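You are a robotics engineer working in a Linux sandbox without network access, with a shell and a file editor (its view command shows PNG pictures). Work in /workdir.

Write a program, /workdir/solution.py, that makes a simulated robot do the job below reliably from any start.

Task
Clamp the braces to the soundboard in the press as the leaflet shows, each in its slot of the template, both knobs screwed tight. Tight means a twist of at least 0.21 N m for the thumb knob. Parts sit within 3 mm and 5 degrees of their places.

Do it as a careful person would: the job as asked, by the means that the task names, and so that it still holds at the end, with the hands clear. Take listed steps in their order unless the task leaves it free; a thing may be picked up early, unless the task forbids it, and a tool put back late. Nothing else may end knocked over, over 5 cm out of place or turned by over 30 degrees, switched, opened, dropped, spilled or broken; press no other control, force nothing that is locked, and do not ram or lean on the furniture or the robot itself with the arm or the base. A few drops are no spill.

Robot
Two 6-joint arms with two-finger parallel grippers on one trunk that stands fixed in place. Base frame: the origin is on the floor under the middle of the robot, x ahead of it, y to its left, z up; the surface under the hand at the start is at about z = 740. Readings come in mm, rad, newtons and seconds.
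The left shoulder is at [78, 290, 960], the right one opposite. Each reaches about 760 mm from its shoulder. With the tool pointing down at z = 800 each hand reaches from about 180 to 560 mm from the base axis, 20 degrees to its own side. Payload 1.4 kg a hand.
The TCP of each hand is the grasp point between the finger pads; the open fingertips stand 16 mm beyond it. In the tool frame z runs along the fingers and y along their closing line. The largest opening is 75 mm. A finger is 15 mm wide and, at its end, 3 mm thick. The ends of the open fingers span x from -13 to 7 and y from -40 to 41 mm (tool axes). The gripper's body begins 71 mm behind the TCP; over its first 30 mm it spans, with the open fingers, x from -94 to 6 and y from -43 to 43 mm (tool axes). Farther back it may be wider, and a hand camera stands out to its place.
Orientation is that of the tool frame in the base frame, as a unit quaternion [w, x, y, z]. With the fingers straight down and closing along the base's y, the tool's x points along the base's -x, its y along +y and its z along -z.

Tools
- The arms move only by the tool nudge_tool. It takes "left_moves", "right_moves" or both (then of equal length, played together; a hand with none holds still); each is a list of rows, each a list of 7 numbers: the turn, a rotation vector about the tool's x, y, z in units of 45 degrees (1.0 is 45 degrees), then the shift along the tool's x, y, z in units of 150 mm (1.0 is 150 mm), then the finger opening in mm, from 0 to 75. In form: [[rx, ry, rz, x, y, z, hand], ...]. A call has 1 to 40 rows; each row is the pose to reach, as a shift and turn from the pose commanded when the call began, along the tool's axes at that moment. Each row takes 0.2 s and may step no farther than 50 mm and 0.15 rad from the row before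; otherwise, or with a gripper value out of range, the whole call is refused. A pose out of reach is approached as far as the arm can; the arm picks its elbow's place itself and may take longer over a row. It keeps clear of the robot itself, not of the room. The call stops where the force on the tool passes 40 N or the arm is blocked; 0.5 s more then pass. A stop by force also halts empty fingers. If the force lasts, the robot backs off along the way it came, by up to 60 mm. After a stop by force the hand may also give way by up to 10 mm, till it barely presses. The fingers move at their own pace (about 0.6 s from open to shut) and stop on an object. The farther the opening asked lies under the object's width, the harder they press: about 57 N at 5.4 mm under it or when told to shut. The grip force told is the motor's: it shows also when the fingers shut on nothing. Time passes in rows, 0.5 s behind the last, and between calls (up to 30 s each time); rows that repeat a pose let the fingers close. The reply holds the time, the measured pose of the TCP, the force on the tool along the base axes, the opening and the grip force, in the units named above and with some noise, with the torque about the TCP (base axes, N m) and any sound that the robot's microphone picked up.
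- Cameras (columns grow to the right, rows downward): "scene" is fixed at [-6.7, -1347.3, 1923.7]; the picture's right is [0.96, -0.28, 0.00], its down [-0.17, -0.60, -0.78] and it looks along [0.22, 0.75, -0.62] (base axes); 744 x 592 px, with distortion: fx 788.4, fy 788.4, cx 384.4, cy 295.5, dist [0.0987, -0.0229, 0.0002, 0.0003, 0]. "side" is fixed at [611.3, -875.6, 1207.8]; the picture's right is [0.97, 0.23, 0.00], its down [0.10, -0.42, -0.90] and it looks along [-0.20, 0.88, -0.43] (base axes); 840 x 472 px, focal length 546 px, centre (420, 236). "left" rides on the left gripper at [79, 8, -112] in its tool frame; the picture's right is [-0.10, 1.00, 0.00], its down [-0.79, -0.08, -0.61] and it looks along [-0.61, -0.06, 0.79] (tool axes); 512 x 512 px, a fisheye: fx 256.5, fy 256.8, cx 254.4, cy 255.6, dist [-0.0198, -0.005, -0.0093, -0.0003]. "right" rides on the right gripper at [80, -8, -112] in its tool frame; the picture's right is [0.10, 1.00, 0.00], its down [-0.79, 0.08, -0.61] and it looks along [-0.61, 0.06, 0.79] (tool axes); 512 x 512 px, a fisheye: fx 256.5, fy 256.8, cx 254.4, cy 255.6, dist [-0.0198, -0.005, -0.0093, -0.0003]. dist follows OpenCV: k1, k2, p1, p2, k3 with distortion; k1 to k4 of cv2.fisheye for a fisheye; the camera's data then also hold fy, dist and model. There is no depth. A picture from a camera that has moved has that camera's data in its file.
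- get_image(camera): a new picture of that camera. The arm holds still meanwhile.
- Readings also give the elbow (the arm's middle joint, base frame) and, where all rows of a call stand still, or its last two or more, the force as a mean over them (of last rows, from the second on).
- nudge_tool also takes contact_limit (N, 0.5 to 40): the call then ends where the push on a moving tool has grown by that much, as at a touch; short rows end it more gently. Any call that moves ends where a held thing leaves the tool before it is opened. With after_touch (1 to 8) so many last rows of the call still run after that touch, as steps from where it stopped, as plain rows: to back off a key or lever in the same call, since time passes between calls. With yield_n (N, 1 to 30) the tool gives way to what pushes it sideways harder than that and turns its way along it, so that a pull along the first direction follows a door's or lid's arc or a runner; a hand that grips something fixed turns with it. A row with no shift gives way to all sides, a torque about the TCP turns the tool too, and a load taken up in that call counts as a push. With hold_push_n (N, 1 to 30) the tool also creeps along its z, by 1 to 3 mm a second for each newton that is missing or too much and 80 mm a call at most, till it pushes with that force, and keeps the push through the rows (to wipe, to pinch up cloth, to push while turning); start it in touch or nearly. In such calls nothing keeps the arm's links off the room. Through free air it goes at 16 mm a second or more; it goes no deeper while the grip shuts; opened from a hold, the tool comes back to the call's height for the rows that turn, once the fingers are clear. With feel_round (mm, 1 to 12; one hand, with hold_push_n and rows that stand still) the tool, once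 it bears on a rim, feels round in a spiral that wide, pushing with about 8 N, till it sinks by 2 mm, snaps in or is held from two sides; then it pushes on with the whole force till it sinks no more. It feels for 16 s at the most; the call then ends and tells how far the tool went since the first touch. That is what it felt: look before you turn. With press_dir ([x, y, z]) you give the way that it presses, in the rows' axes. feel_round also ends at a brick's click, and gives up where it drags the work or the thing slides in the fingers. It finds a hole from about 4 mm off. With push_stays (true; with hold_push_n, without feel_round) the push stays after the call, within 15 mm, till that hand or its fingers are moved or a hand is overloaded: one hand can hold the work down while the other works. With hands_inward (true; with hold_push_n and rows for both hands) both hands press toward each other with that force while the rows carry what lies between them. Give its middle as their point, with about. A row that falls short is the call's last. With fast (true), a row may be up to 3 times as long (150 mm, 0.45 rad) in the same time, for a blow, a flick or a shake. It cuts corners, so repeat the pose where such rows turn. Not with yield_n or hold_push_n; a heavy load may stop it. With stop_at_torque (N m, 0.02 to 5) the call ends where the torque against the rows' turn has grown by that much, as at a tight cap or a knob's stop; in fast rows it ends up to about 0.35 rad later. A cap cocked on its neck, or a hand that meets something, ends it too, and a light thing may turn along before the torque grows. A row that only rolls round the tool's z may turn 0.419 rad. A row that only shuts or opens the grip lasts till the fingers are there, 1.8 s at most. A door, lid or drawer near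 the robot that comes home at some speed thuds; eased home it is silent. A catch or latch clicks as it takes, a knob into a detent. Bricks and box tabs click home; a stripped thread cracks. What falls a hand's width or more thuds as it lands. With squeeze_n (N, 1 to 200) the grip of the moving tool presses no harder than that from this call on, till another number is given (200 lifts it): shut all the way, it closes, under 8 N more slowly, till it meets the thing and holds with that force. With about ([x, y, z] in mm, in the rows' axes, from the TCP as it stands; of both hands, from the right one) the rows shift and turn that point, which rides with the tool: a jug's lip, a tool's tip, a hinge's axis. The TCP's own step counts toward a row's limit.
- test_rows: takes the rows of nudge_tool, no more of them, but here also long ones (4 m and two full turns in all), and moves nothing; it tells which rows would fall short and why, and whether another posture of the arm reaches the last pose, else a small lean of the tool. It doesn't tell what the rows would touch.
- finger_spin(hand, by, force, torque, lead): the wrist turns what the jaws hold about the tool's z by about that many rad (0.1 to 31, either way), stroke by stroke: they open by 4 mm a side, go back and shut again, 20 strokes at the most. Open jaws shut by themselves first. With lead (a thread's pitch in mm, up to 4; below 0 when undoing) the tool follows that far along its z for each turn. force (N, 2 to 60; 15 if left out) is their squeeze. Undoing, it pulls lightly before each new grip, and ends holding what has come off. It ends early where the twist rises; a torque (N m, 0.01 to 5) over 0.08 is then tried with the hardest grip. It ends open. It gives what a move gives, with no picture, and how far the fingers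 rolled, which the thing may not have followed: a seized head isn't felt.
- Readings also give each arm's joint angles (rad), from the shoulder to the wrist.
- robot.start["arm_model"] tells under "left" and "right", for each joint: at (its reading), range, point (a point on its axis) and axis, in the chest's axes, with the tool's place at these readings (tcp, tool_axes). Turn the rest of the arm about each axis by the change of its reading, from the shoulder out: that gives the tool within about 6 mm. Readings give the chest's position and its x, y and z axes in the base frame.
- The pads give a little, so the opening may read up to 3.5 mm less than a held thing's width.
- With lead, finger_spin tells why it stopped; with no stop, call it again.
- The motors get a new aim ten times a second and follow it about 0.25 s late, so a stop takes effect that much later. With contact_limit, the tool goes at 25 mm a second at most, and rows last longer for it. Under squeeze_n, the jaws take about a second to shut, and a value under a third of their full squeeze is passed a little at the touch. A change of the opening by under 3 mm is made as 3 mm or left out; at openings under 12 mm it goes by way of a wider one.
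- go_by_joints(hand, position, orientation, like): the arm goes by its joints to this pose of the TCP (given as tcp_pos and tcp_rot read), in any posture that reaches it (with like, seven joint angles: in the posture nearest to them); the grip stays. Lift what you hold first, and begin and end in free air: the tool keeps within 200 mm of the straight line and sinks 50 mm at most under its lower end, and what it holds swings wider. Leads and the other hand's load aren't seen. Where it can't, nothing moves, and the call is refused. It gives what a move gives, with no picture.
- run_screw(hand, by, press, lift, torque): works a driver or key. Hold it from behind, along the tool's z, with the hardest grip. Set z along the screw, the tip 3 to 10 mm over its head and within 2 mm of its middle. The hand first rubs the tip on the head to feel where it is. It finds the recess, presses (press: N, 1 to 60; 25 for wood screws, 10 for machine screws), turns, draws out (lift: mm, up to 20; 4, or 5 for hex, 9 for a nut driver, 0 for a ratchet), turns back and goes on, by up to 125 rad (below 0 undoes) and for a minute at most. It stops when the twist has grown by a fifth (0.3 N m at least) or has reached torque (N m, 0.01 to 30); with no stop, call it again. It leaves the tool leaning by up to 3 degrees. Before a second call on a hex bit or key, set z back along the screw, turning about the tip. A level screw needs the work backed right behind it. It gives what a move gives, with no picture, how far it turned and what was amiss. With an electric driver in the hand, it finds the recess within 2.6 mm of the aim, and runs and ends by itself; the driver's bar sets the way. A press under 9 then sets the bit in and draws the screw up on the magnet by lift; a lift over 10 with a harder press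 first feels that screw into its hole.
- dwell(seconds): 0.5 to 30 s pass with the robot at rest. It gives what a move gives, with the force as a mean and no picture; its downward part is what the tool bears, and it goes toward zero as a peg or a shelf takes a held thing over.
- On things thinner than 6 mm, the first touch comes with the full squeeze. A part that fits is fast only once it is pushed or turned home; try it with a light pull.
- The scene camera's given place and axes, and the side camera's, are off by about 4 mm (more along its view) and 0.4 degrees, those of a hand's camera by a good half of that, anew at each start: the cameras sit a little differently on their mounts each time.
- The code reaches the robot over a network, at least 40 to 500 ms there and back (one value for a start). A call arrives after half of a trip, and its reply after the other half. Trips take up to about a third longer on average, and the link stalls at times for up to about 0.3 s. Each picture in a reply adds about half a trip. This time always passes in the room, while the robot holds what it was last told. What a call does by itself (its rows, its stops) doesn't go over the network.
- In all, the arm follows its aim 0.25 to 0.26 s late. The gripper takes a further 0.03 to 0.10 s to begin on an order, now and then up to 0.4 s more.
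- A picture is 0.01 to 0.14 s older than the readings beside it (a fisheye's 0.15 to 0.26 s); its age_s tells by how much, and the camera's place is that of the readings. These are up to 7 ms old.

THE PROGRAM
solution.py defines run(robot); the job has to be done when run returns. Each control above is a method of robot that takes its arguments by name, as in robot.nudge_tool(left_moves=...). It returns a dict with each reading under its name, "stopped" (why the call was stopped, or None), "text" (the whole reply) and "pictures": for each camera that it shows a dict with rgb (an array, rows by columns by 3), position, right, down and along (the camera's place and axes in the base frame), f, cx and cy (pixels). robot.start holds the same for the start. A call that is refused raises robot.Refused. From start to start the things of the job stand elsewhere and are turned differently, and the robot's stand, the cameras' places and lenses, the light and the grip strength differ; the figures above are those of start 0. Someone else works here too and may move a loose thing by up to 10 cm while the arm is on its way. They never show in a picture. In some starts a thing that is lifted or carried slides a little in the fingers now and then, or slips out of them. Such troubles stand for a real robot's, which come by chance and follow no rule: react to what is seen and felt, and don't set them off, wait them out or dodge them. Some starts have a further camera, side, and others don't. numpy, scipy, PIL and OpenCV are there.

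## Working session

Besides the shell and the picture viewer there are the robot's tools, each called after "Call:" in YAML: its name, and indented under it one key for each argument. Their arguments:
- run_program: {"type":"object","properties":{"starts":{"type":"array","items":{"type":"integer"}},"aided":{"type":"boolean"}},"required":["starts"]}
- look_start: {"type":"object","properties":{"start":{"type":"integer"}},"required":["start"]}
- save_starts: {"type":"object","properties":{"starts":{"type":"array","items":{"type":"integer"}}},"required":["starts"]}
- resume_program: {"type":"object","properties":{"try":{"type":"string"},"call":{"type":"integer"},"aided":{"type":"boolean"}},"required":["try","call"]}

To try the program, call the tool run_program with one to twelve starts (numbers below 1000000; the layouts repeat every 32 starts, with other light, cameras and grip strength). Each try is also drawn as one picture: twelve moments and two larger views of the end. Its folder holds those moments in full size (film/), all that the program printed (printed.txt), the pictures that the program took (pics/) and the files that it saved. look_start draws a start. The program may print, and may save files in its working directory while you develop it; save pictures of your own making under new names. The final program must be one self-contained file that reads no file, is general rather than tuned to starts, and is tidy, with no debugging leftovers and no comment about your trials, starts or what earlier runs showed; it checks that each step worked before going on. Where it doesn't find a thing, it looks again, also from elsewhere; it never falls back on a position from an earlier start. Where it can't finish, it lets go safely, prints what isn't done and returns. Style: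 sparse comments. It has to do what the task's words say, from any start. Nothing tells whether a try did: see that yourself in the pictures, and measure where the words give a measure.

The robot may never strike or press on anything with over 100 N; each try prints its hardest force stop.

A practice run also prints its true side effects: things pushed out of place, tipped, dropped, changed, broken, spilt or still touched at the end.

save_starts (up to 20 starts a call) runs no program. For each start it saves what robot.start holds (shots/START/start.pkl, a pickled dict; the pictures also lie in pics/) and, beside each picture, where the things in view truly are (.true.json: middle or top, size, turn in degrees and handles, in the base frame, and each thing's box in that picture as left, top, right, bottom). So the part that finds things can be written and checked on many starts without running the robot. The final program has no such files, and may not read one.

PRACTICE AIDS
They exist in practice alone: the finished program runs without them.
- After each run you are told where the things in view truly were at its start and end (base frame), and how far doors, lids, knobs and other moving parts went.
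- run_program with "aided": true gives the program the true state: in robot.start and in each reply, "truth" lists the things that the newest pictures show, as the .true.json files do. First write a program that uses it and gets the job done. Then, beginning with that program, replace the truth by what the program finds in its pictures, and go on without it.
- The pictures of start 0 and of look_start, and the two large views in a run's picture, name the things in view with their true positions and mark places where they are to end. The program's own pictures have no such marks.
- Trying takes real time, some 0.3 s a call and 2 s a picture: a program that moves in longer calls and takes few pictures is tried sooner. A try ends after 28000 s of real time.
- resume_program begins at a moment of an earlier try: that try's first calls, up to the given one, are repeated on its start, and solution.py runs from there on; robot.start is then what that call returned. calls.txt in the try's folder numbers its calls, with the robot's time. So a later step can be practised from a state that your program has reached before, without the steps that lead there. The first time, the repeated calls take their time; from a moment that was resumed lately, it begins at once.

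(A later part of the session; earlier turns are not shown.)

```bash
cd /workdir && cat mk.sh && wc -l src/*.py && cat src/i_job.py
```

```text
#!/bin/bash
# mk.sh [x7[,more]] [checkpoint]
cd /workdir; cat src/*.py > solution.py
if [ -n "$1" ]; then cat dev/hook.py >> solution.py; for f in ${1//,/ }; do cat dev/$f.py >> solution.py; done; fi
if [ -n "$2" ]; then python3 - "$2" <<'PY'
import sys,zlib,base64,pickle
d=open('runs/'+sys.argv[1],'rb').read(); print('resume at call',pickle.loads(d)[0])
open('solution.py','a').write('\nSTATE = %r\n'%base64.b64encode(zlib.compress(d)))
PY
fi
python3 -m py_compile solution.py && wc -l solution.py
python3 -m pyflakes solution.py 2>/dev/null | head
  194 src/a_geom.py
  188 src/b_vision.py
  155 src/c_shapes.py
  250 src/d_arm.py
  174 src/e_find.py
  182 src/f_bench.py
  151 src/g_plan.py
  305 src/h_hands.py
  303 src/i_job.py
 1902 total


# The job

HALF_TURN = flat(yaw=np.pi)
CUES = {BOARD: wooden, TEMPLATE: orange, CAUL: wooden}


class Job(Hands):

    def __init__(self, robot):
        super().__init__(robot)
        self.plates, self.scanned, self.work = {}, set(), None

    def survey(self):
        x, y = self.press.X[:2, 3]
        for hand, shape in (('right', TEMPLATE), ('left', BOARD)):
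            if shape not in self.plates:
                places = [(x + ahead, y + SIDE[hand] * aside) for aside in (280, 420) for ahead in (-70, -200, 50)]
                pic, fit = self.find(self.arm(hand), shape, TABLE + 24, CUES[shape], places)
                self.learn(pic, fit, TABLE + 24)
                self.plates[shape] = Thing(shape, levelled(fit.X, TABLE + 24))
                self.rests[shape] = Thing(REST, levelled(fit.X, TABLE))
                self.things += [self.plates[shape], self.rests[shape]]
        pic, fit = self.find(self.nearer((x, y)), CAUL, TABLE, wooden, [(x - 185, y), (x - 185, y + 80), (x - 185, y - 80)])
        self.plates[CAUL] = Thing(CAUL, levelled(fit.X, TABLE))
        self.things.append(self.plates[CAUL])

    def look_for(self, name, count):
        """Scans new places till so many of these parts are known; while none is, it scans them all again from other sides."""
        side = 1 if name == KNOB.name else -1
        places = [(x, y * side) for y in (250, 500, 50, -250, -500) for x in (330, 500, 670)[::1 if y % 100 else -1]]
        for turn in (0, 45, -45):
            for place in places:
                if sum(t.trust > .58 for t in self.loose(name)) < count and place not in self.scanned:
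                    self.scan(self.nearer(place), place, turn=turn)
                    self.scanned.add(place)
            if self.loose(name):
                return
            self.scanned, count = set(), 1
        raise Trouble(f'no {name} is to be seen')

    def inspect(self, thing):
        """Takes a close look at a small part; gives it as it is now seen."""
        self.work = thing
        self.forget(thing)
        for turn in (0, 40):
            near = [t for t in self.scan(self.nearer(thing.X[:3, 3]), thing.X[:3, 3], 200, 0, turn) if t.shape.name == thing.shape.name]
            if near:
                return min(near, key=lambda t: apart(t.X, thing.X))
        raise Trouble(f'the {thing.shape.name} is not where it was')

    def choose(self, name, count, targets):
        """The loose part of this name that is handiest for the targets."""
        def cost(thing):
            move = best_move(self.models, UPRIGHT.get(name, KNOB).grasps, thing.X, targets, self.boxes([thing]), 20, 1.0)
            return (move.cost if move else 20) + 5 * (thing.trust < .58) + 30 * (thing.shape in LYING.values())

        astray = [t for t in self.loose(name) if self.on_press(t.X)]
        if astray:
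            return astray[0]
        self.look_for(name, count - sum(t.shape.name == name for t in self.stack))
        return self.inspect(min(self.loose(name), key=cost))

    def fetch(self, thing, targets, rise):
        """Takes a thing by a grasp that suits one of the targets, putting it down on the way where that helps."""
        self.work = thing
        for stops in range(4):
            boxes = self.boxes([thing])
            move = direct = best_move(self.models, thing.shape.grasps, thing.X, targets, boxes, rise, 1.0)
            if not direct or direct.cost > 3 + 2 * stops:
                spots = [X for X in self.spots(thing) if np.abs(apply(X, HOLES) - apply(thing.X, HOLES)).max() > 15]
                detour = spots and best_detour(self.models, thing.shape, thing.X, spots, targets, boxes, rise)
                if detour and (not direct or detour.cost + 1 + 2 * stops < direct.cost):
                    move = detour
            if not move:
                break
            arm = self.arm(move.hand)
            if not self.on_press(thing.X):
                thing.origin = thing.X
            self.take(arm, thing, move.grasp)
            if move is direct:
                return arm, move.to
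            self.put(arm, move.to)
        raise Trouble(f'the {thing.shape.name} cannot be reached')

    def lay_plate(self, shape, z):
        thing = self.work = self.plates[shape]
        places = [shift(z=z)] + [shift(z=z) @ HALF_TURN] * (shape is CAUL)
        place = min(places, key=lambda T: abs(yaw_of(inv(self.press.X @ T) @ thing.X)))
        holes = apply(inv(self.press.X @ place) @ thing.X, HOLES) - HOLES
        arm = self.arms[self.busy]
        if np.abs(holes[:, :2]).max() > 8 or holes[:, 2].max() + z > STUD_TOP - 3:
            arm, X = self.fetch(thing, [self.press.X @ T for T in places], STUD_TOP + 8 - z)
            place = inv(self.press.X) @ X
            self.slide_down(arm, place, self.onto_studs(arm, place))
        for _ in range(3):
            if self.proud(arm, thing, self.press, place, (0, SHANK_TOP - z)) < 4.3:
                return self.settled(thing, self.press.X @ place)
            move = best_move(self.models, shape.grasps, thing.X, [self.press.X @ place], self.boxes([thing]), 10, 1.0)
            if not move:
                break
            arm = self.arm(move.hand)
            self.take(arm, thing, move.grasp, 0)
            self.slide_down(arm, place, self.over(arm, self.press))
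        raise Trouble(f'the {shape.name} hangs on the studs')

    def lay_caul(self):
        """Lays the caul; where that would stretch the arms too far, the press is drawn a little nearer first."""
        def handy(press):
            strains = efforts(self.models, CAUL.grasps, [press @ shift(z=CAUL_LEVEL)], 35)
            return (strains + [g.cost for g in CAUL.grasps]).min() < 3.3

        while not handy(self.press.X) and apart(self.press.X, self.press.origin) < 30 and not self.on_press(self.plates[CAUL].X):
            hand = self.nearer(self.press.X[:3, 3]).hand
            self.draw_press(next((d for d in range(20, 60, 5) if handy(drawn(self.press.X, hand, d - 8))), 60))
        self.lay_plate(CAUL, CAUL_LEVEL)

    def settled(self, thing, X):
        thing.X, self.work = X, None
        self.stack.append(thing)

    def stand_up(self, thing):
        """Rolls a brace that lies on its side, held by its ends, so far that it comes to stand on its foot when let go."""
        spots = self.spots(thing)

        def rolled(way):
            return [spot @ shift(z=8.6) @ pose(rx(way * 77 * DEG)) @ shift(z=-thing.shape.top / 2) for spot in spots]

        arm, X = self.fetch(thing, rolled(1) + rolled(-1), 20)
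        foot = foot_side(*self.sighting, thing.shape)
        if foot * X[2, 1] > 0:
            self.put(arm, thing.origin)
            arm, X = self.fetch(thing, rolled(-foot), 20)
        self.put(arm, X)
        thing.X = levelled(X, TABLE)
        return self.inspect(thing)

    def set_brace(self, name, slot):
        template = self.plates[TEMPLATE]
        targets = [template.X @ slot, template.X @ slot @ HALF_TURN]
        thing = self.choose(name, len(SLOTS[name]), targets)
        while thing.shape is not UPRIGHT[name]:
            thing = self.stand_up(thing)
        arm, X = self.fetch(thing, targets, 20)
        place = inv(template.X) @ X
        self.insert(arm, template, place, TEMPLATE.top)
        self.let_go(arm, X, 8)
        if self.proud(arm, thing, template, place) > 2.2:
            raise Trouble(f'the {name} is not down in its slot')
        self.settled(thing, X)

    def start_knob(self, x):
        targets = [self.press.X @ flat(x, 0, THREAD_TOP, yaw) for yaw in np.arange(0, 360, 15) * DEG]
        middle = (self.press.X[0, 3] - 190, 0)
        if middle not in self.scanned:
            self.scan(self.arm('left'), middle)
            self.scanned.add(middle)
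        thing = self.choose(KNOB.name, 2, targets)
        arm, X = self.fetch(thing, targets, 20)
        place = inv(self.press.X) @ X
        self.insert(arm, self.press, place, STUD_TOP - THREAD_TOP)
        self.let_go(arm, X, 10)
        if self.proud(arm, thing, self.press, place) > 6:
            raise Trouble('the knob is not on its stud')
        thing.turns, thing.idle, thing.tight = 0, [.08], False
        self.settled(thing, X)

    def tighten(self, x):
        """Screws the knob on this stud down, stroke by stroke, till the twist tells that it is tight."""
        place = shift(x, 0, CAUL_TOP)
        knob = min(self.stack, key=lambda t: apart(t.X, self.press.X @ place))
        seat = (self.press.X @ place)[:3, 3]
        hand, grasp, start, end = best_sweep(self.models, seat, self.boxes([knob, self.press]))
        arm = self.arm(hand)
        arm.opening = grasp.opening
        self.travel(arm, arm.model.solve(shift(z=30) @ flat(*seat, start) @ grasp.G))
        seat = (self.base_in(arm.look(), self.press) @ place)[:3, 3]
        ready = flat(*seat, start) @ grasp.G
        arm.follow(arm.line(ready), .3)
        squeeze = 22
        while True:
            arm.settle(ready, 1.5, tries=2)
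            arm.grip(0, squeeze_n=squeeze)
            if not 25 < arm.width < 35:
                raise Trouble('the fingers missed the knob')
            knob.turns += (start - end) / (2 * np.pi)
            step = 4 * DEG if knob.tight else 15 * DEG if knob.turns > 5.1 else start - end
            most = self.turn_knob(arm, seat, grasp, start, end, step, knob.idle)
            knob.tight = most > .17
            if most >= TIGHT:
                break
            if knob.turns > 14:
                raise Trouble('the knob does not get tight')
            squeeze = min(squeeze + 6 * knob.tight, 50)
        arm.rise(30)
        if self.proud(arm, knob, self.press, place) > 3.5:
            raise Trouble('the knob is tight before it is down')

    def clear_template(self, thing):
        """Takes a brace that lies astray on the template back to the mat."""
        template, width = self.plates[TEMPLATE], SIZES[thing.shape.name][1]
        grasps = [g for slack in (14, 22) for g in pinches((0, 0), 90 * DEG, width, 1.5, slack, (22 - slack) / 4)]
        for tilt in (15, 30, 0):
            pic = self.oversee(self.nearer(template.X[:3, 3]), template, template.X[:3, 3], 250, tilt)
            X = stray(self.uncovered(pic, [t for t in self.stack if t.shape in SMALL], 3), template.X)
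            move = X is not None and best_move(self.models, grasps, X, self.spots(thing), self.boxes())
            if move:
                arm, thing.X = self.arm(move.hand), X
                self.travel(arm, arm.model.solve(shift(z=45) @ X @ move.grasp.A))
                if self.seize(arm, thing, move.grasp, 14):
                    arm.rise(55, .3)
                    return self.put(arm, move.to)

    def find_plate(self, thing):
        """Looks for a plate around the place where it was last, and on the studs."""
        point, shape, loose = thing.X[:3, 3], thing.shape, spread(np.array([3, 3, 2]), np.array([4, 4, 8]))
        hung = [self.press.X @ shift(z=z) for z in (8, SHANK_TOP, STUD_TOP)]
        for step in ((0, 0), (-70, 0), (0, 90), (0, -90), (70, 0)):
            pic = self.view(self.nearer(point), np.r_[point[:2] + step, TABLE + 24], 340, 10)
            starts = [thing.X, *hung] + [X for z in (TABLE, TABLE + 24) for X in guesses(pic, shape, z, CUES[shape], 3)]
            fit = max((fit_at(pic, shape.edges, X, loose) for X in starts), key=lambda f: f.good * f.share)
            if fit.share > .55 and fit.good > len(shape.edges.P) / 8:
                thing.X = fit.X
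                return self.things.append(thing)
        raise Trouble(f'the {shape.name} is not to be seen')

    def find_again(self, thing):
        if thing.shape is KNOB and thing in self.things and self.on_press(thing.X):
            return
        self.forget(thing)
        if thing.shape not in SMALL:
            return self.find_plate(thing)
        if thing.shape is not KNOB and self.on_press(thing.X):
            self.clear_template(thing)
            self.forget(thing)
        self.scan(self.nearer(thing.X[:3, 3]), thing.X[:3, 3])

    def spot_for(self, arm):
        """A handy place on the mat for the small part that this arm holds."""
        thing, spots = arm.held, self.spots(arm.held)
        costs = efforts([arm.model], [thing.grasp], [*spots, thing.origin])[0, :-1, 0] + [apart(X, arm.tool()) / 300 for X in spots]
        free = (spots[k] for k in np.argsort(costs) if np.isfinite(costs[k]) and hand_clear(spots[k] @ thing.grasp.G, thing.grasp.opening, self.boxes()))
        return next(free, thing.origin)

    def free_hand(self):
        """Lifts the hand clear and puts down what it still holds."""
        arm = self.arms[self.busy]
        if arm.held and not arm.holds():
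            arm.held.X, arm.held = arm.tool() @ arm.held.X, None
        if not arm.held:
            arm.grip(max(arm.opening, arm.width + 8))
        arm.rise(55)
        arm.anchor()
        if arm.held:
            self.put(arm, self.spot_for(arm) if arm.held.shape in SMALL else arm.held.origin)

    def recover(self):
        self.free_hand()
        if self.stack:
            with contextlib.suppress(Trouble):
                self.track_press(self.arms[self.busy])
        if self.work:
            self.find_again(self.work)
            self.work = None

    def steps(self):
        yield 'finding the press', self.find_press, ()
        yield 'finding the plates', self.survey, ()
        yield 'the soundboard', self.lay_plate, (BOARD, 0)
        yield 'the template', self.lay_plate, (TEMPLATE, BOARD.top)
        for name, slots in SLOTS.items():
            for k, slot in enumerate(slots, 1):
                yield f'{name} {k}', self.set_brace, (name, slot)
        yield 'the caul', self.lay_caul, ()
        for words, x in (('left', STUD), ('right', -STUD)):
            yield f'putting on the {words} knob', self.start_knob, (x,)
        for words, x in (('tightening the left', STUD), ('tightening the right', -STUD), ('rechecking the left', STUD)):
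            yield f'{words} knob', self.tighten, (x,)

    def attempt(self, step, args, refused):
        for trial in range(10):
            try:
                if trial:
                    self.recover()
                step(*args)
                return True
            except (Trouble, refused) as trouble:
                print('Trouble:', trouble)
        return False

    def withdraw(self):
        self.free_hand()
        self.park(self.arms[self.busy])


def run(robot):
    job = Job(robot)
    steps = list(job.steps())
    while steps and job.attempt(*steps[0][1:], robot.Refused):
        steps.pop(0)
    job.attempt(job.withdraw, (), robot.Refused)
    print('Not done: ' + ', '.join(words for words, _, _ in steps) if steps else 'The braces are clamped and both knobs are tight.')
```

```bash
cd /workdir && cat src/h_hands.py
```

```text
# Taking and putting

class Hands(Bench):
    """Takes things up and puts them down. A held thing's X is its pose in the tool's frame."""

    def on_press(self, X):
        return X[2, 3] > TABLE + 15 and (np.abs((inv(self.press.X) @ X)[:2, 3]) < (170, 100)).all()

    def exposed(self, shape, X):
        """The edges of a shape at X that a slot of the template does not hide."""
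        if shape.name in SIZES and self.on_press(X):
            return shape.edges[apply(inv(self.press.X) @ X, shape.edges.P)[:, 2] > BOARD.top + TEMPLATE.top + 1].coloured((0, 0, 0))
        return shape.edges

    def sight(self, arm, thing):
        higher = [t for t in self.things if t is not thing and t.top() > thing.top() - 1]
        pic = self.uncovered(arm.look(), higher)
        fit = fit_at(pic, self.exposed(thing.shape, thing.X), thing.X, on_table(1.5, 1, .3 if thing.shape in SMALL else .6))
        if fit.share < .45 or fit.good < 20:
            raise Trouble(f'the {thing.shape.name} is not where it was')
        thing.X = fit.X
        return pic, fit

    def seize(self, arm, thing, grasp, wider=3.0):
        """Comes down on a thing and shuts the fingers; tells whether they hold it."""
        goal = thing.X @ grasp.A
        over = shift(z=thing.shape.top - grasp.low + 4) @ goal
        arm.opening = grasp.opening
        arm.follow(arm.line(over), .4)
        arm.settle(over, 1.0, (.4, .4, .5, 1, 1, .3))
        arm.follow(arm.line(goal), .25)
        arm.settle(goal, 1.1, tries=3)
        miss = untwist(inv(arm.tool()) @ goal @ shift(z=12)) - [0, 0, 0, 0, 0, 12]
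        arm.grip(0, squeeze_n=thing.shape.squeeze)
        if not -4.5 < arm.width - grasp.span < wider:
            arm.grip(grasp.opening)
            return False
        self.forget(thing)
        arm.held, thing.grasp, thing.felt = thing, grasp, False
        thing.X = shift(z=12) @ twist(miss * [0, 1, 0, 1, 0, 1]) @ shift(z=-12) @ inv(grasp.G)
        return True

    def take(self, arm, thing, grasp, lift=55):
        small = thing.shape in SMALL
        arm.opening = min(75.0, grasp.opening + 25 * small)
        self.travel(arm, arm.model.solve(shift(z=30 + small * max(10, grasp.tilt)) @ thing.X @ grasp.A))
        self.sighting = self.sight(arm, thing)
        if not self.seize(arm, thing, grasp):
            raise Trouble(f'the fingers missed the {thing.shape.name}')
        if lift:
            arm.rise(lift, .3)
        self.feel(arm, arm.look(), spread(np.array([.3, .3, .5]), .9) if small else spread(2, 1.5))

    def feel(self, arm, pic, doubt):
        """Finds how the held thing sits in the fingers, where it may have slid down; doubt is about the fingertips, in the tool's axes."""
        thing, eye, small = arm.held, arm.model.eye(), arm.held.shape in SMALL
        if not arm.holds():
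            raise Trouble(f'the {thing.shape.name} slipped out of the fingers')
        if thing.shape is CAUL:  # its handle lies flat between the pads
            doubt = doubt * np.array([.1, 1, .1, 1, .1, 1]) ** 2
        edges, doubt = thing.shape.edges.coloured((0, 0, 0)), carried(doubt, inv(thing.X) @ shift(z=12))
        if small:  # too little of it shows to tell its distance
            ray = np.r_[0, 0, 0, unit((inv(thing.X) @ eye)[:3, 3])]
            across = np.eye(6) - .9 * np.outer(ray, ray)
            doubt = across @ doubt @ across
        down = -arm.tool()[2, :3] * [1, 0, 1]

        def slid(drop, swing=0):
            return Fit(pic, edges, inv(eye) @ pose(ry(swing * DEG), down * drop + 12 * UP) @ shift(z=-12) @ thing.X, doubt)

        fits = [slid(drop) for drop in (0, 2, 4, 6)]
        if not small and max(f.share for f in fits) < .8:
            fits += [slid(drop, swing) for swing in (5, -5, 10, -10, 15, -15) for drop in (0, 4)]
        best = max(fits, key=lambda f: f.share)
        if not small and best.share < .5:
            raise Trouble(f'the {thing.shape.name} is not seen in the fingers')
        if best.share > (max(.72, fits[0].share + .3) if small else fits[0].share + .08):
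            thing.X = eye @ best.C
        elif not (small and thing.felt):
            thing.X = eye @ fits[0].C
        thing.felt = True

    def put(self, arm, X):
        goal = X @ inv(arm.held.X)
        self.travel(arm, arm.model.solve(shift(z=14) @ goal))
        arm.settle(shift(z=7) @ goal, 1.2)
        arm.follow(arm.line(shift(z=-1) @ goal), .2, False)
        self.let_go(arm, X, 10)

    def let_go(self, arm, X, slack):
        arm.relax()
        thing, arm.held = arm.held, None
        thing.X = X
        self.things.append(thing)
        arm.grip(max(arm.width + 4, min(thing.grasp.opening, thing.grasp.span + slack)))
        arm.rise(40)

    def misfit(self, arm, entry, keys, hover):
        """How far two key points of the held thing would miss their entry when dipped by the shoulder, with the derivative."""
        P, J, turn = arm.motion(apply(arm.held.X, keys))
        error = apply(entry, keys) - P
        arc = J[:, :2, 1] / J[:, 2:, 1]
        along, across = entry[:2, 0], entry[:2, 1]
        roll = rvec(entry[:3, :3] @ (arm.tool() @ arm.held.X)[:3, :3].T) @ entry[:3, 0]
        table = np.concatenate([(error + UP * hover)[..., None], J], 2)
        side = np.concatenate([error[:, :2, None], J[:, :2]], 2) - arc[..., None] * np.concatenate([error[:, 2:, None], J[:, 2:]], 2)
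        rows = np.vstack([along @ side.mean(0), across @ side, .2 * table[:, 2].mean(0), .15 * (table[0, 2] - table[1, 2]), .12 / DEG * np.r_[roll, entry[:3, 0] @ turn]])
        rows[3:, 0] -= np.clip(rows[3:, 0], -.2, .2)
        return rows[:, 0], rows[:, 1:]

    def base_in(self, pic, base, cover=(), doubt=.5):
        """The pose of the press, with the template if that is on it, or of the template alone, as this picture has it."""
        parts = []
        for layer in [base] + [t for t in self.stack if t.shape is TEMPLATE and t is not base]:
            edges = layer.shape.edges.raised(layer.X[2, 3] - base.X[2, 3])
            clear = self.uncovered(pic, [t for t in self.stack if t.top() > layer.top() + 1])
            parts.append(edges[locate(clear, edges, inv(pic.T) @ base.X)[0]])
        fit = fit_at(self.uncovered(pic, cover), sum(parts[1:], parts[0]), base.X, on_table(doubt, .4 * doubt))
        if fit.share < .4:
            raise Trouble(f'the {base.shape.name} is not where it was')
        return fit.X

    def move_press(self, X):
        move = X @ inv(self.press.X)
        for thing in [self.press, *self.stack]:
            thing.X = move @ thing.X

    def track_press(self, arm):
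        """Finds the press anew, with all that is on it, in case it has slid."""
        pic = self.view(arm, self.press.X[:3, 3], 330, 10)
        self.move_press(levelled(self.base_in(pic, self.press, doubt=9), self.press.X[2, 3]))

    def draw_press(self, distance):
        """Draws one end of the press towards the robot by its stud."""
        arm = self.nearer(self.press.X[:3, 3])
        stud = max(HOLES, key=lambda hole: SIDE[arm.hand] * apply(self.press.X, hole)[1])
        grasps, strains = takeable([arm.model], pinches(stud[:2], 0, 8, 22, 14), self.press.X, self.boxes())
        if not grasps:
            raise Trouble('the press cannot be reached')
        grasp = grasps[np.argmin(strains.ravel() + [g.cost for g in grasps])]
        arm.opening = grasp.opening
        self.travel(arm, arm.model.solve(shift(z=35) @ self.press.X @ grasp.G))
        start = self.base_in(arm.look(), self.press) @ grasp.G
        arm.follow(arm.line(start), .25)
        arm.settle(start, 1.5, tries=2)
        arm.grip(0, squeeze_n=30)
        for lag in (0, 10, 20, 30):
            if start[0, 3] - arm.tool()[0, 3] < distance - 4:
                arm.follow(arm.line(shift(-distance - lag) @ start), .2, False)
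        arm.relax()
        arm.grip(grasp.opening)
        self.move_press(drawn(self.press.X, arm.hand, start[0, 3] - arm.tool()[0, 3]))
        arm.rise(35)
        self.track_press(arm)

    def over(self, arm, base, doubt=.7):
        """Looks at the held thing and the thing under it; gives the latter's pose."""
        small = arm.held.shape in SMALL
        pic = self.uncovered(arm.look(), [t for t in self.stack if small and t.shape in SMALL])
        self.feel(arm, pic, spread(.2, .4) if small else spread(doubt, doubt))
        return self.base_in(pic, base, [arm.held])

    def offsets(self, arm, seat, keys):
        """How far key points of the held thing are from where they would be on the seat, in its axes."""
        return apply(inv(seat) @ arm.tool() @ arm.held.X, keys) - keys

    def align(self, arm, base, mouth, keys):
        """Hovers so that a dip takes the held thing's key points to mouth, in the base's frame; gives the base's pose."""
        for look in range(4):
            seen = self.over(arm, base)
            if look == 3 or np.linalg.norm(self.misfit(arm, seen @ mouth, keys, 4)[0]) < .75:
                return seen
            arm.mend(lambda: self.misfit(arm, seen @ mouth, keys, 4), .45, 7)

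    def onto_studs(self, arm, place):
        """Dips the held plate onto the studs' tips; gives the press's pose once both holes are on."""
        def look():
            press = self.over(arm, self.press, 1.5)
            return press, self.offsets(arm, press @ mouth, HOLES)

        mouth, aim = levelled(place, STUD_TOP), np.zeros(2)
        self.travel(arm, arm.model.solve(self.press.X @ shift(z=9) @ mouth @ inv(arm.held.X)))
        for aside in (0, 0, 0, .5, -.5, 0, 0, 1, -1, 0):
            press = self.align(arm, self.press, mouth @ shift(*aim + (0, aside)), HOLES)
            arm.follow([arm.dipped(arm.q, self.offsets(arm, press @ mouth, HOLES)[:, 2].mean() + 7)], .2, False)
            press, holes = look()
            if holes[:, 2].min() > -2.5:
                aim = np.clip(aim - .5 * np.clip(holes[:, :2].mean(0) - (0, aside), -2, 2), -2, 2)
                self.rub(arm, press @ mouth, [(4, aside, 0), (-4, aside, 0)], -3)
                press, holes = look()
            if holes[:, 2].min() < -2.5 and holes[:, 2].max() > -1.7:  # one hole is on: swing about it
                on = holes[:, 2].argmin()
                turns = np.array([1, -1, 1.6, -1.6]) * DEG * np.sign(holes[1 - on, 1] * HOLES[on, 0])
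                self.rub(arm, press @ mouth, [(holes[on, 0], -HOLES[on, 0] * a, a) for a in turns], holes[:, 2].mean() - 4)
                press, holes = look()
            if holes[:, 2].max() < -1.7 and np.abs(holes[:, :2]).max() < 5:
                return press
            arm.follow([arm.dipped(arm.q, holes[:, 2].min() - 4.5)], .2, False)
        raise Trouble(f'the {arm.held.shape.name} does not go onto the studs')

    def slide_down(self, arm, place, press):
        """Lowers a plate along the studs, working it to and fro where their shanks begin, and lets it go."""
        def way(*stops):
            return [arm.model.solve(press @ shift(*stop) @ inv(arm.held.X)) for stop in stops]

        turn, z = levelled(place, 0), place[2, 3] + arm.held.grasp.proud
        press = press @ turn
        arm.follow(arm.line(press @ shift(z=SHANK_TOP - 4.5) @ inv(arm.held.X), 8), .2, False)
        for angle in (0, 0, .5, -.5, 0, 1, -1, 0, 1.5, 0):
            press = self.over(arm, self.press, 1.5) @ turn
            holes = self.offsets(arm, press, HOLES)
            caught = holes[:, 2] > SHANK_TOP - 2.2
            if not caught.any():
                break
            swing = -6.5 * rz(angle)[:2, :2] @ unit(holes[caught, :2].mean(0) + 1e-3)
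            arm.follow(way(*[(*(swing * s), SHANK_TOP - 2 - k / 3) for k, s in enumerate((0, .5, 1, 0, -.5, -1, 0, .5, 1, 0))]), .2, False)
        if z < SHANK_TOP - 8:
            arm.follow(arm.line(press @ shift(z=z) @ inv(arm.held.X), 8), .2, False)
        self.let_go(arm, self.press.X @ place, 9)

    def rub(self, arm, seat, offsets, enough):
        """Strokes the held thing to these offsets (x, y, yaw) from its seat, bearing down lightly, till it is low enough."""
        for x, y, yaw in offsets:
            now = inv(seat) @ arm.tool() @ arm.held.X
            if now[2, 3] < enough:
                return True
            stops = np.linspace([*now[:3, 3] - 2 * UP, yaw_of(now) if yaw else 0], [x, y, now[2, 3] - 4, yaw], 5)
            arm.follow([arm.model.solve(seat @ flat(*stop) @ inv(arm.held.X)) for stop in stops], .2, False)
        return (inv(seat) @ arm.tool() @ arm.held.X)[2, 3] < enough

    def sound(self, arm, base, beside):
        """Sets the held brace down beside its slot; the touch tells where its foot is in the fingers."""
        thing = arm.held
        level = self.over(arm, base) @ beside
        arm.settle(shift(z=4) @ level @ inv(thing.X), 1.2, tries=3)
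        arm.follow([arm.dipped(arm.q, self.offsets(arm, level, thing.shape.ends)[:, 2].mean() + 7)], .2, False)
        height = self.offsets(arm, self.over(arm, base) @ beside, thing.shape.ends)[:, 2].min()
        up, ray = arm.tool()[2, :3], unit(thing.X[:3, 3] - arm.model.eye()[:3, 3])
        way = ray * (ray @ up) + .5 * up
        thing.X = shift(*-height * way / (way @ up)) @ thing.X
        arm.follow([arm.dipped(arm.q, -5)], .2, False)

    def insert(self, arm, base, place, depth):
        """Works the held small part down by depth to its place in the base's frame."""
        thing = arm.held
        mouth, aside = shift(z=depth) @ place, unit(thing.grasp.G[:3, 1] * [1, 1, 0])
        ahead = np.cross(aside, UP)
        self.travel(arm, arm.model.solve(base.X @ shift(z=9) @ mouth @ inv(thing.X)))
        for k, trial in enumerate((0, 0, .9, -.9, 1.6, -1.6)):
            if thing.shape is not KNOB and k % 2 == 0:
                self.sound(arm, base, mouth @ shift(y=6 * np.sign(apply(inv(place), (0, 60, 0))[1])))
            seat = self.align(arm, base, mouth @ shift(*aside * trial), thing.shape.ends) @ place
            arm.follow([arm.dipped(arm.q, self.offsets(arm, seat, thing.shape.ends)[:, 2].mean() - depth + 5)], .2, False)
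            if self.rub(arm, seat, np.outer([-5, 4, -8, 7], ahead) + aside * trial, 4.8):
                self.rub(arm, seat, [4 * (a * ahead + b * aside) for a, b in ((0, 1), (0, -1), (1, 0), (-1, 0), (1, 1), (-1, -1), (0, 0))], .6)
                if self.offsets(arm, self.over(arm, base) @ place, thing.shape.ends)[:, 2].mean() < (5 if thing.shape is KNOB else 2.6):
                    return
            arm.follow(arm.line(seat @ shift(z=depth + 5) @ inv(thing.X)), .2, False)
        raise Trouble(f'the {thing.shape.name} does not go in')

    def oversee(self, arm, base, point, far, tilt, lean=0.0, cover=()):
        """A picture of a point on the press, with the camera's place taken from the base that it shows."""
        arm.opening = 75.0
        pic = self.view(arm, point, far, tilt, 0, lean)
        pic.T = base.X @ inv(self.base_in(pic, base, cover)) @ pic.T
        return pic

    def proud(self, arm, thing, base, place, levels=(0,)):
        """Looks how far a thing that has been let go stands above its place; either end may have stuck at one of the levels."""
        seat, half, small, brace = base.X @ place, thing.shape.ends[0, 0], thing.shape in SMALL, thing.shape.name in SIZES
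        edges = self.exposed(thing.shape, seat).coloured((0, 0, 0))
        doubt = spread(np.array([1, .7 / half / DEG, .4]), np.array([.5, .5, .6 if brace else 1.2]))
        starts = [seat @ pose(ry((b - a) / 2 / half), (0, 0, (a + b) / 2)) for a, b in itertools.product(levels, repeat=2)]
        for tilt, lean in ((20, 0), (30, 12), (15, -12)):
            pic = self.oversee(arm, base, seat[:3, 3] + 7 * UP, 215 if small else 280, tilt, lean, [thing])
            pic = self.uncovered(pic, [t for t in self.stack if brace and t.shape in SMALL])
            fits = [Fit(pic, edges, inv(pic.T) @ X, doubt) for X in starts]
            fit = max(fits, key=lambda f: f.good * f.share * (1.2 if f is fits[0] else 1))
            if fit.share > (.78 if brace else .55):
                thing.X = pic.T @ fit.C
                return apply(inv(seat) @ thing.X, thing.shape.ends)[:, 2].max()
        raise Trouble(f'the {thing.shape.name} is not at its place')

    def turn_knob(self, arm, seat, grasp, start, end, step, idle):
        """One stroke of the hand about a stud; gives the highest twist. idle collects the twists of a knob that runs freely."""
        def arc(a, b):
            return [arm.model.solve(flat(*seat, h) @ grasp.G) for h in np.linspace(a, b, 2 + int(abs(b - a) / (14.5 * DEG)))[1:]]

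        heading, most = start, 0.0
        while heading > end + 1e-3 and most < TIGHT:
            goal = max(end, heading - (step if most < .1 else 4 * DEG))
            aims = arm.leading(arc(heading, goal))[0]
            arm.send(aims[:1] + aims[1::2] + aims[-1:] * 3)
            heading, reading = goal, arm.twist_about(seat)
            most = max(most, reading - np.median(idle))
            if most < .1:
                idle.append(reading)
        arm.relax()
        arm.grip(grasp.opening)
        if most < TIGHT:
            aims = arm.leading(arc(heading, start))[0]
            arm.send(aims[:1] + aims[1::2] + aims[-1:])
        return most
```

```bash
cd /workdir && cat src/a_geom.py src/b_vision.py
```

```text
"""Clamps the braces to the soundboard in the press, guided by the two hand cameras."""
import contextlib
import itertools

import cv2
import numpy as np
from scipy.interpolate import CubicSpline
from scipy.spatial.transform import Rotation

DEG = np.pi / 180
TABLE = 740.0
UP = np.array([0.0, 0.0, 1.0])


class Trouble(Exception):
    """A step that did not work out."""


# Geometry

def unit(v):
    v = np.asarray(v, float)
    return v / np.linalg.norm(v, axis=-1, keepdims=True)


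def rot(v):
    return cv2.Rodrigues(np.array(v, float))[0]


def rvec(R):
    return Rotation.from_matrix(R).as_rotvec()


def rx(a):
    c, s = np.cos(a), np.sin(a)
    return np.array([[1, 0, 0], [0, c, -s], [0, s, c]])


def ry(a):
    c, s = np.cos(a), np.sin(a)
    return np.array([[c, 0, s], [0, 1, 0], [-s, 0, c]])


def rz(a):
    c, s = np.cos(a), np.sin(a)
    return np.array([[c, -s, 0], [s, c, 0], [0, 0, 1]])


def pose(R=None, p=(0, 0, 0)):
    T = np.eye(4)
    if R is not None:
        T[:3, :3] = R
    T[:3, 3] = p
    return T


def shift(x=0.0, y=0.0, z=0.0):
    return pose(None, (x, y, z))


def flat(x=0.0, y=0.0, z=0.0, yaw=0.0):
    return pose(rz(yaw), (x, y, z))


def yaw_of(T):
    return np.arctan2(T[1, 0], T[0, 0])


def tilt_of(T):
    return np.arccos(np.clip(T[2, 2], -1, 1))


def inv(T):
    return pose(T[:3, :3].T, -T[:3, :3].T @ T[:3, 3])


def apply(T, P):
    return np.asarray(P, float) @ T[:3, :3].T + T[:3, 3]


def twist(x):
    return pose(rot(x[:3]), x[3:6])


def untwist(T):
    return np.r_[rvec(T[:3, :3]), T[:3, 3]]


def adjoint(T):
    """Carries a twist from the frame T to the frame that T is given in."""
    R, p = T[:3, :3], T[:3, 3]
    A = np.zeros((6, 6))
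    A[:3, :3] = A[3:, 3:] = R
    A[3:, :3] = np.array([[0, -p[2], p[1]], [p[2], 0, -p[0]], [-p[1], p[0], 0]]) @ R
    return A


def spread(turn, move):
    """Covariance of a twist from deviations in degrees and mm."""
    return np.diag(np.r_[np.ones(3) * turn * DEG, np.ones(3) * move] ** 2)


def carried(cov, T):
    A = adjoint(T)
    return A @ cov @ A.T


def apart(A, B):
    return float(np.linalg.norm(A[:2, 3] - B[:2, 3]))


def rect(a, b, x=0.0, y=0.0, turn=0.0):
    return np.array([[-a, -b], [a, -b], [a, b], [-a, b]]) / 2 @ rz(turn)[:2, :2].T + [x, y]


def circle(r, x=0.0, y=0.0, n=48):
    a = np.arange(n) * 2 * np.pi / n
    return np.c_[x + r * np.cos(a), y + r * np.sin(a)]


def lifted(poly, z):
    return np.c_[poly, np.full(len(poly), z)]


def resample(poly, step, gap=0.0):
    """Points along a closed polygon with their tangents, kept a gap away from its corners."""
    d = np.roll(poly, -1, 0) - poly
    seg = np.linalg.norm(d, axis=1)
    a, tan, seg = poly[seg > 1e-6], unit(d[seg > 1e-6]), seg[seg > 1e-6]
    ends = np.r_[0, np.cumsum(seg)]
    n = max(1, round(ends[-1] / step))
    s = (np.arange(n) + .5) * ends[-1] / n
    sharp = ends[:-1][(tan * np.roll(tan, 1, 0)).sum(1) < .8]
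    if gap and len(sharp):
        s = s[np.abs(s[:, None] - np.r_[sharp, sharp + ends[-1]]).min(1) > gap]
    i = np.searchsorted(ends, s) - 1
    return a[i] + tan[i] * (s - ends[i])[:, None], tan[i]


# Arm kinematics

SIDE = {'left': 1, 'right': -1}
SHOULDER = {hand: np.array([60.0, 300.0 * side, 960.0]) for hand, side in SIDE.items()}
UPPER, FORE, WRIST = 264.0, float(np.hypot(245, 60)), 74.0
CRANK = float(np.arctan2(60, 245))
TOOL = np.array([44.0, 0.0, 166.3])
Q_MIN = np.array([-2.583, -1.536, 0.035, -1.536, 0.035, -2.059]) + .02
Q_MAX = np.array([3.019, 2.059, 3.054, 1.536, 3.107, 2.059]) - .02
Q_MIN[2] = CRANK + .12
DOWN = np.diag([-1.0, 1.0, -1.0])


def chain(hand, q):
    """Tool pose, joint points and joint axes for six joint angles."""
    s = SIDE[hand]
    R = rz(-s * q[0])
    p0 = SHOULDER[hand]
    p1 = p0 + R[:, 0] * 20
    y = R[:, 1]
    R = R @ ry(q[1])
    p2 = p1 + R[:, 2] * UPPER
    R = R @ ry(q[2] - np.pi / 2)
    p3 = p2 + R @ [245, 0, 60]
    R = R @ ry(q[3] - np.pi / 2)
    p4 = p3 - R[:, 2] * WRIST
    roll = s * R[:, 0]
    R = R @ rx(s * (q[4] - np.pi / 2))
    spin = s * R[:, 2]
    R = R @ rz(s * q[5]) @ DOWN
    return pose(R, p4 + R @ TOOL), np.array([p0, p1, p2, p3, p4, p4]), np.array([-s * UP, y, y, y, roll, spin])


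def joints(hand, T):
    """Joint angles for tool poses (any leading axes), and the mm of stretch that the arm has left."""
    s = SIDE[hand]
    R = T[..., :3, :3]
    w = T[..., :3, 3] - R @ TOOL - SHOULDER[hand]
    a = np.arctan2(w[..., 1], w[..., 0])
    c, n = np.cos(a)[..., None], np.sin(a)[..., None]
    out, across = c * R[..., 0, :] + n * R[..., 1, :], c * R[..., 1, :] - n * R[..., 0, :]
    pitch = np.arctan2(-out[..., 2], -R[..., 2, 2])
    roll = np.arcsin(np.clip(across[..., 2], -1, 1))
    spin = np.arctan2(-across[..., 0], across[..., 1])
    u = np.hypot(w[..., 0], w[..., 1]) - 20 + WRIST * np.sin(pitch)
    v = w[..., 2] + WRIST * np.cos(pitch)
    d = np.hypot(u, v)
    bend = np.arccos(np.clip((d * d - UPPER ** 2 - FORE ** 2) / (2 * UPPER * FORE), -1, np.cos(.12)))
    lift = np.arctan2(u, v) - np.arctan2(FORE * np.sin(bend), UPPER + FORE * np.cos(bend))
    q = [-s * a, lift, bend + CRANK, pitch + np.pi - lift - bend - CRANK, np.pi / 2 + s * roll, s * spin]
    return np.stack(q, -1), UPPER + FORE - d


def screws(points, axes):
    return np.vstack([axes.T, np.cross(points, axes).T])


# Pictures and edges

GAMMA = 1.75


class Picture:
    """A fisheye picture. T is the camera's pose, cov its uncertainty, free the pixels that are not covered."""

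    def __init__(self, data):
        self.img = np.ascontiguousarray(data['rgb'], np.float32)
        self.f = np.array([data['f'], data['fy']], float)
        self.c = np.array([data['cx'], data['cy']], float)
        self.k = np.array(data['dist'], float)
        h, w = self.img.shape[:2]
        self.free = (np.hypot(*np.meshgrid(np.arange(w) - self.c[0], np.arange(h) - self.c[1])) < 1.02 * self.f[0]).astype(np.uint8)
        self.T, self.cov = np.eye(4), np.zeros((6, 6))

    def stretch(self, angle):
        u, k = np.minimum(angle, 1.3) ** 2, self.k
        return 1 + u * (k[0] + u * (k[1] + u * (k[2] + u * k[3])))

    def lens(self, P):
        r = np.hypot(P[:, 0], P[:, 1]) + 1e-9
        angle = np.arctan2(r, P[:, 2])
        return P[:, :2] * (angle * self.stretch(angle) / r)[:, None] * self.f + self.c

    def project(self, P):
        return self.lens(apply(inv(self.T), np.reshape(P, (-1, 3))))

    def on_plane(self, uv, z):
        d = (np.reshape(uv, (-1, 2)) - self.c) / self.f
        angle = r = np.hypot(d[:, 0], d[:, 1]) + 1e-9
        for _ in range(5):
            angle = r / self.stretch(angle)
        ray = np.c_[d * (np.sin(angle) / r)[:, None], np.cos(angle)] @ self.T[:3, :3].T
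        return self.T[:3, 3] + ray * ((z - self.T[2, 3]) / np.minimum(ray[:, 2], -1e-3))[:, None]

    def sample(self, uv, img=None, mode=cv2.INTER_LINEAR):
        uv = np.asarray(uv, np.float32)
        return cv2.remap(self.img if img is None else img, uv[..., 0], uv[..., 1], mode)

    def ortho(self, T, xs, ys):
        """Colours on a grid in the plane of T, and where they are seen."""
        X, Y = np.meshgrid(xs, ys)
        uv = self.project(apply(T, np.c_[X.ravel(), Y.ravel(), np.zeros(X.size)])).reshape(*X.shape, 2)
        return self.sample(uv), self.sample(uv, self.free, cv2.INTER_NEAREST) > 0

    def shadow(self, lumps, C, grow=0):
        """The pixels covered by convex lumps of points that lie at C in the camera's frame."""
        mask = np.zeros_like(self.free)
        for points in lumps:
            uv = np.clip(self.lens(apply(C, points)), -900, 1400)
            cv2.fillConvexPoly(mask, cv2.convexHull(np.round(uv * 8).astype(np.int32)), 1, shift=3)
        return cv2.dilate(mask, cv2.getStructuringElement(cv2.MORPH_ELLIPSE, (2 * grow + 1,) * 2))

    def without(self, mask):
        pic = object.__new__(Picture)
        pic.__dict__.update(self.__dict__, free=self.free & (mask == 0))
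        return pic


class Edges:
    """Points on a body's edges: place, tangent, the normals of both faces, colour step and kind."""
    OUTLINE, MARK, LINE = range(3)

    def __init__(self, P, T, N1, N2, w, kind):
        self.P, self.T, self.N1, self.N2, self.w = (np.broadcast_to(np.asarray(a, float), (len(P), 3)) for a in (P, T, N1, N2, w))
        self.kind = np.broadcast_to(kind, len(P))

    def fields(self):
        return self.P, self.T, self.N1, self.N2, self.w, self.kind

    def __add__(self, other):
        return Edges(*map(np.concatenate, zip(self.fields(), other.fields())))

    def __getitem__(self, keep):
        return Edges(*(a[keep] for a in self.fields()))

    def raised(self, z):
        return Edges(self.P + UP * z, *self.fields()[1:])

    def coloured(self, w):
        return Edges(*self.fields()[:4], w, self.kind)


def ring(poly, z, w, kind=Edges.MARK, step=3.0, up=1.0):
    """Edges along a level polygon that has its matter on the left."""
    p, t = resample(poly, step, 1.0)
    return Edges(lifted(p, z), lifted(t, 0), UP * up, lifted(t[:, ::-1] * [1, -1], 0), w, kind)


def prism(poly, z0, z1, w, step=3.0):
    return ring(poly, z1, w, Edges.OUTLINE, step) + ring(poly, z0, w, Edges.OUTLINE, step, -1.0)


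def moulded(poly, profile, w, step):
    """Silhouette edges of a body whose outline is inset by so much at each height."""
    p, t = resample(poly, step, 1.0 + profile[-1][0])
    out = lifted(t[:, ::-1] * [1, -1], 0)
    normals = [-UP] + [out * rise + UP * inward for inward, rise in unit(np.diff(profile, axis=0))] + [UP]
    rings = [Edges(lifted(p, z) - out * inset, lifted(t, 0), a, b, w, Edges.OUTLINE) for (inset, z), a, b in zip(profile, normals, normals[1:])]
    return sum(rings[1:], rings[0])


def stroke(a, b, n, facing, out, w, kind=Edges.MARK):
    return Edges(np.linspace(a, b, n), unit(np.subtract(b, a)), facing, out, w, kind)


def block(a, b, h, foot, w):
    """Edges of an upright block with a chamfer (inset, height) round its foot; its ends get as many points as its sides."""
    edges = [stroke((x, y, foot[1] + 1.2), (x, y, h - 1.5), max(2, int(h / 1.5) - 2), (np.sign(x), 0, 0), (0, np.sign(y), 0), w, Edges.OUTLINE)
             for x, y in rect(a, b)]
    for k, (length, across, step) in enumerate([(b, a, .7), (a, b, 5)] * 2):
        out, along = rz(k * np.pi / 2).T[:2]
        slope = unit(out * foot[1] - UP * foot[0])
        for inset, z, *faces, kind in ((foot[0], 0, -UP, slope, Edges.OUTLINE), (0, foot[1], slope, out, Edges.OUTLINE), (0, h, UP, out, Edges.MARK)):
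            middle, half = out * (across / 2 - inset) + UP * z, along * (length / 2 - 1.2 - inset)
            edges.append(stroke(middle - half, middle + half, int(length / step), *faces, w, kind))
    return sum(edges[1:], edges[0])


def locate(pic, E, C):
    """Indices, pixels, outward normals and pose derivatives of the edges that face the camera."""
    eye = inv(C)[:3, 3] - E.P
    one, two = (eye * E.N1).sum(1) > 0, (eye * E.N2).sum(1) > 0
    X = apply(C, E.P)
    uv = pic.lens(X)
    free = pic.sample(uv[None], pic.free, cv2.INTER_NEAREST)[0] > 0
    idx = np.flatnonzero(np.where(E.kind == Edges.OUTLINE, one != two, one) & free)
    X, uv = X[idx], uv[idx]
    D = np.stack([(pic.lens(X + e) - uv) / .01 for e in np.eye(3) * .01], 2) @ C[:3, :3]
    n = unit(np.einsum('nij,nj->ni', D, E.T[idx])[:, ::-1] * [1, -1] + 1e-12)
    g = np.einsum('ni,nij->nj', n, D)
    out = E.N2[idx] + E.N1[idx] * (E.kind[idx] == Edges.OUTLINE)[:, None]
    sign = np.where((g * out).sum(1) < 0, -1.0, 1.0)[:, None]
    return idx, uv, n * sign, np.c_[np.cross(E.P[idx], g), g] * sign


def find_edges(pic, uv, n, w, line, reach):
    """Offset along n and strength of the best colour step, or dark line, near each pixel; where w is zero any step counts."""
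    s = np.arange(-reach - 1.5, reach + 1.6, .5)
    grid = uv[:, None] + s[None, :, None] * n[:, None]
    along = n[:, None, ::-1] * [1, -1]
    v = sum(pic.sample(grid + k * along) for k in (-1.2, 0, 1.2)) / 3
    if reach < 4:
        level = v.mean(1, keepdims=True) + 5
        v = level * (v / level) ** GAMMA / GAMMA
    v = v[:, :-2] * .25 + v[:, 1:-1] * .5 + v[:, 2:] * .25
    step = np.where(line[:, None, None], v[:, :-4] + v[:, 4:] - 2 * v[:, 2:-2], (v[:, :-4] + v[:, 1:-3] - v[:, 3:-1] - v[:, 4:]) / 2)
    score = np.where(w.any(1)[:, None], np.einsum('nsc,nc->ns', step, w), .6 * np.linalg.norm(step, axis=2))
    s = s[3:-3]
    free = pic.sample(grid[:, 3:-3], pic.free, cv2.INTER_NEAREST) > 0
    peak = np.zeros_like(free)
    peak[:, 1:-1] = (score[:, 1:-1] >= score[:, :-2]) & (score[:, 1:-1] > score[:, 2:]) & free[:, :-2] & free[:, 2:]
    i = np.arange(len(uv))
    j = np.clip((np.where(peak, score, 0) * np.exp(-(s / reach) ** 2)).argmax(1), 1, len(s) - 2)
    a, b, c = score[i, j - 1], score[i, j], score[i, j + 1]
    return s[j] + .25 * np.clip((a - c) / np.minimum(a - 2 * b + c, -1e-6), -1, 1), np.where(peak[i, j], b, 0)


class Fit:
    """A body's pose C in the camera's frame, found from its edges; cov is the doubt about the guess, in the body's frame."""

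    def __init__(self, pic, E, guess, cov, reach=None):
        self.C, self.info, self.cov, self.good, self.share = guess, np.zeros((6, 6)), cov, 0, 0.0
        prior = np.linalg.inv(cov)
        idx, uv, n, J = locate(pic, E, guess)
        if len(idx) < 8:
            return
        if reach is None:
            reach = min(36, 2.5 * np.sqrt(np.einsum('ni,ij,nj->n', J, cov, J).mean()))
        for reach in [r for r in (36, 25, 16, 10, 6, 4) if r < reach * 1.3] + [3, 2]:
            idx, uv, n, J = locate(pic, E, self.C)
            if len(idx) < 8:
                return
            off, strength = find_edges(pic, uv, n, E.w[idx], E.kind[idx] == Edges.LINE, reach)
            so_far, x = untwist(inv(guess) @ self.C), np.zeros(6)
            for soft in (reach * .6, reach * .3, reach * .2, max(reach * .12, .4)):
                weight = (strength > 3) / (1 + ((off - J @ x) / soft) ** 2) ** 2 / max(soft, .7) ** 2
                info = (J.T * weight) @ J
                x = np.linalg.solve(info + prior, (J.T * weight) @ off - prior @ so_far)
            self.C = self.C @ twist(x)
        good = (strength > 3) & (np.abs(off - J @ x) < .8)
        self.info, self.cov = info, np.linalg.inv(info + prior)
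        self.good, self.share = int(good.sum()), float(good.mean())
        self.seen, self.hits, self.strength = idx, good, strength
```

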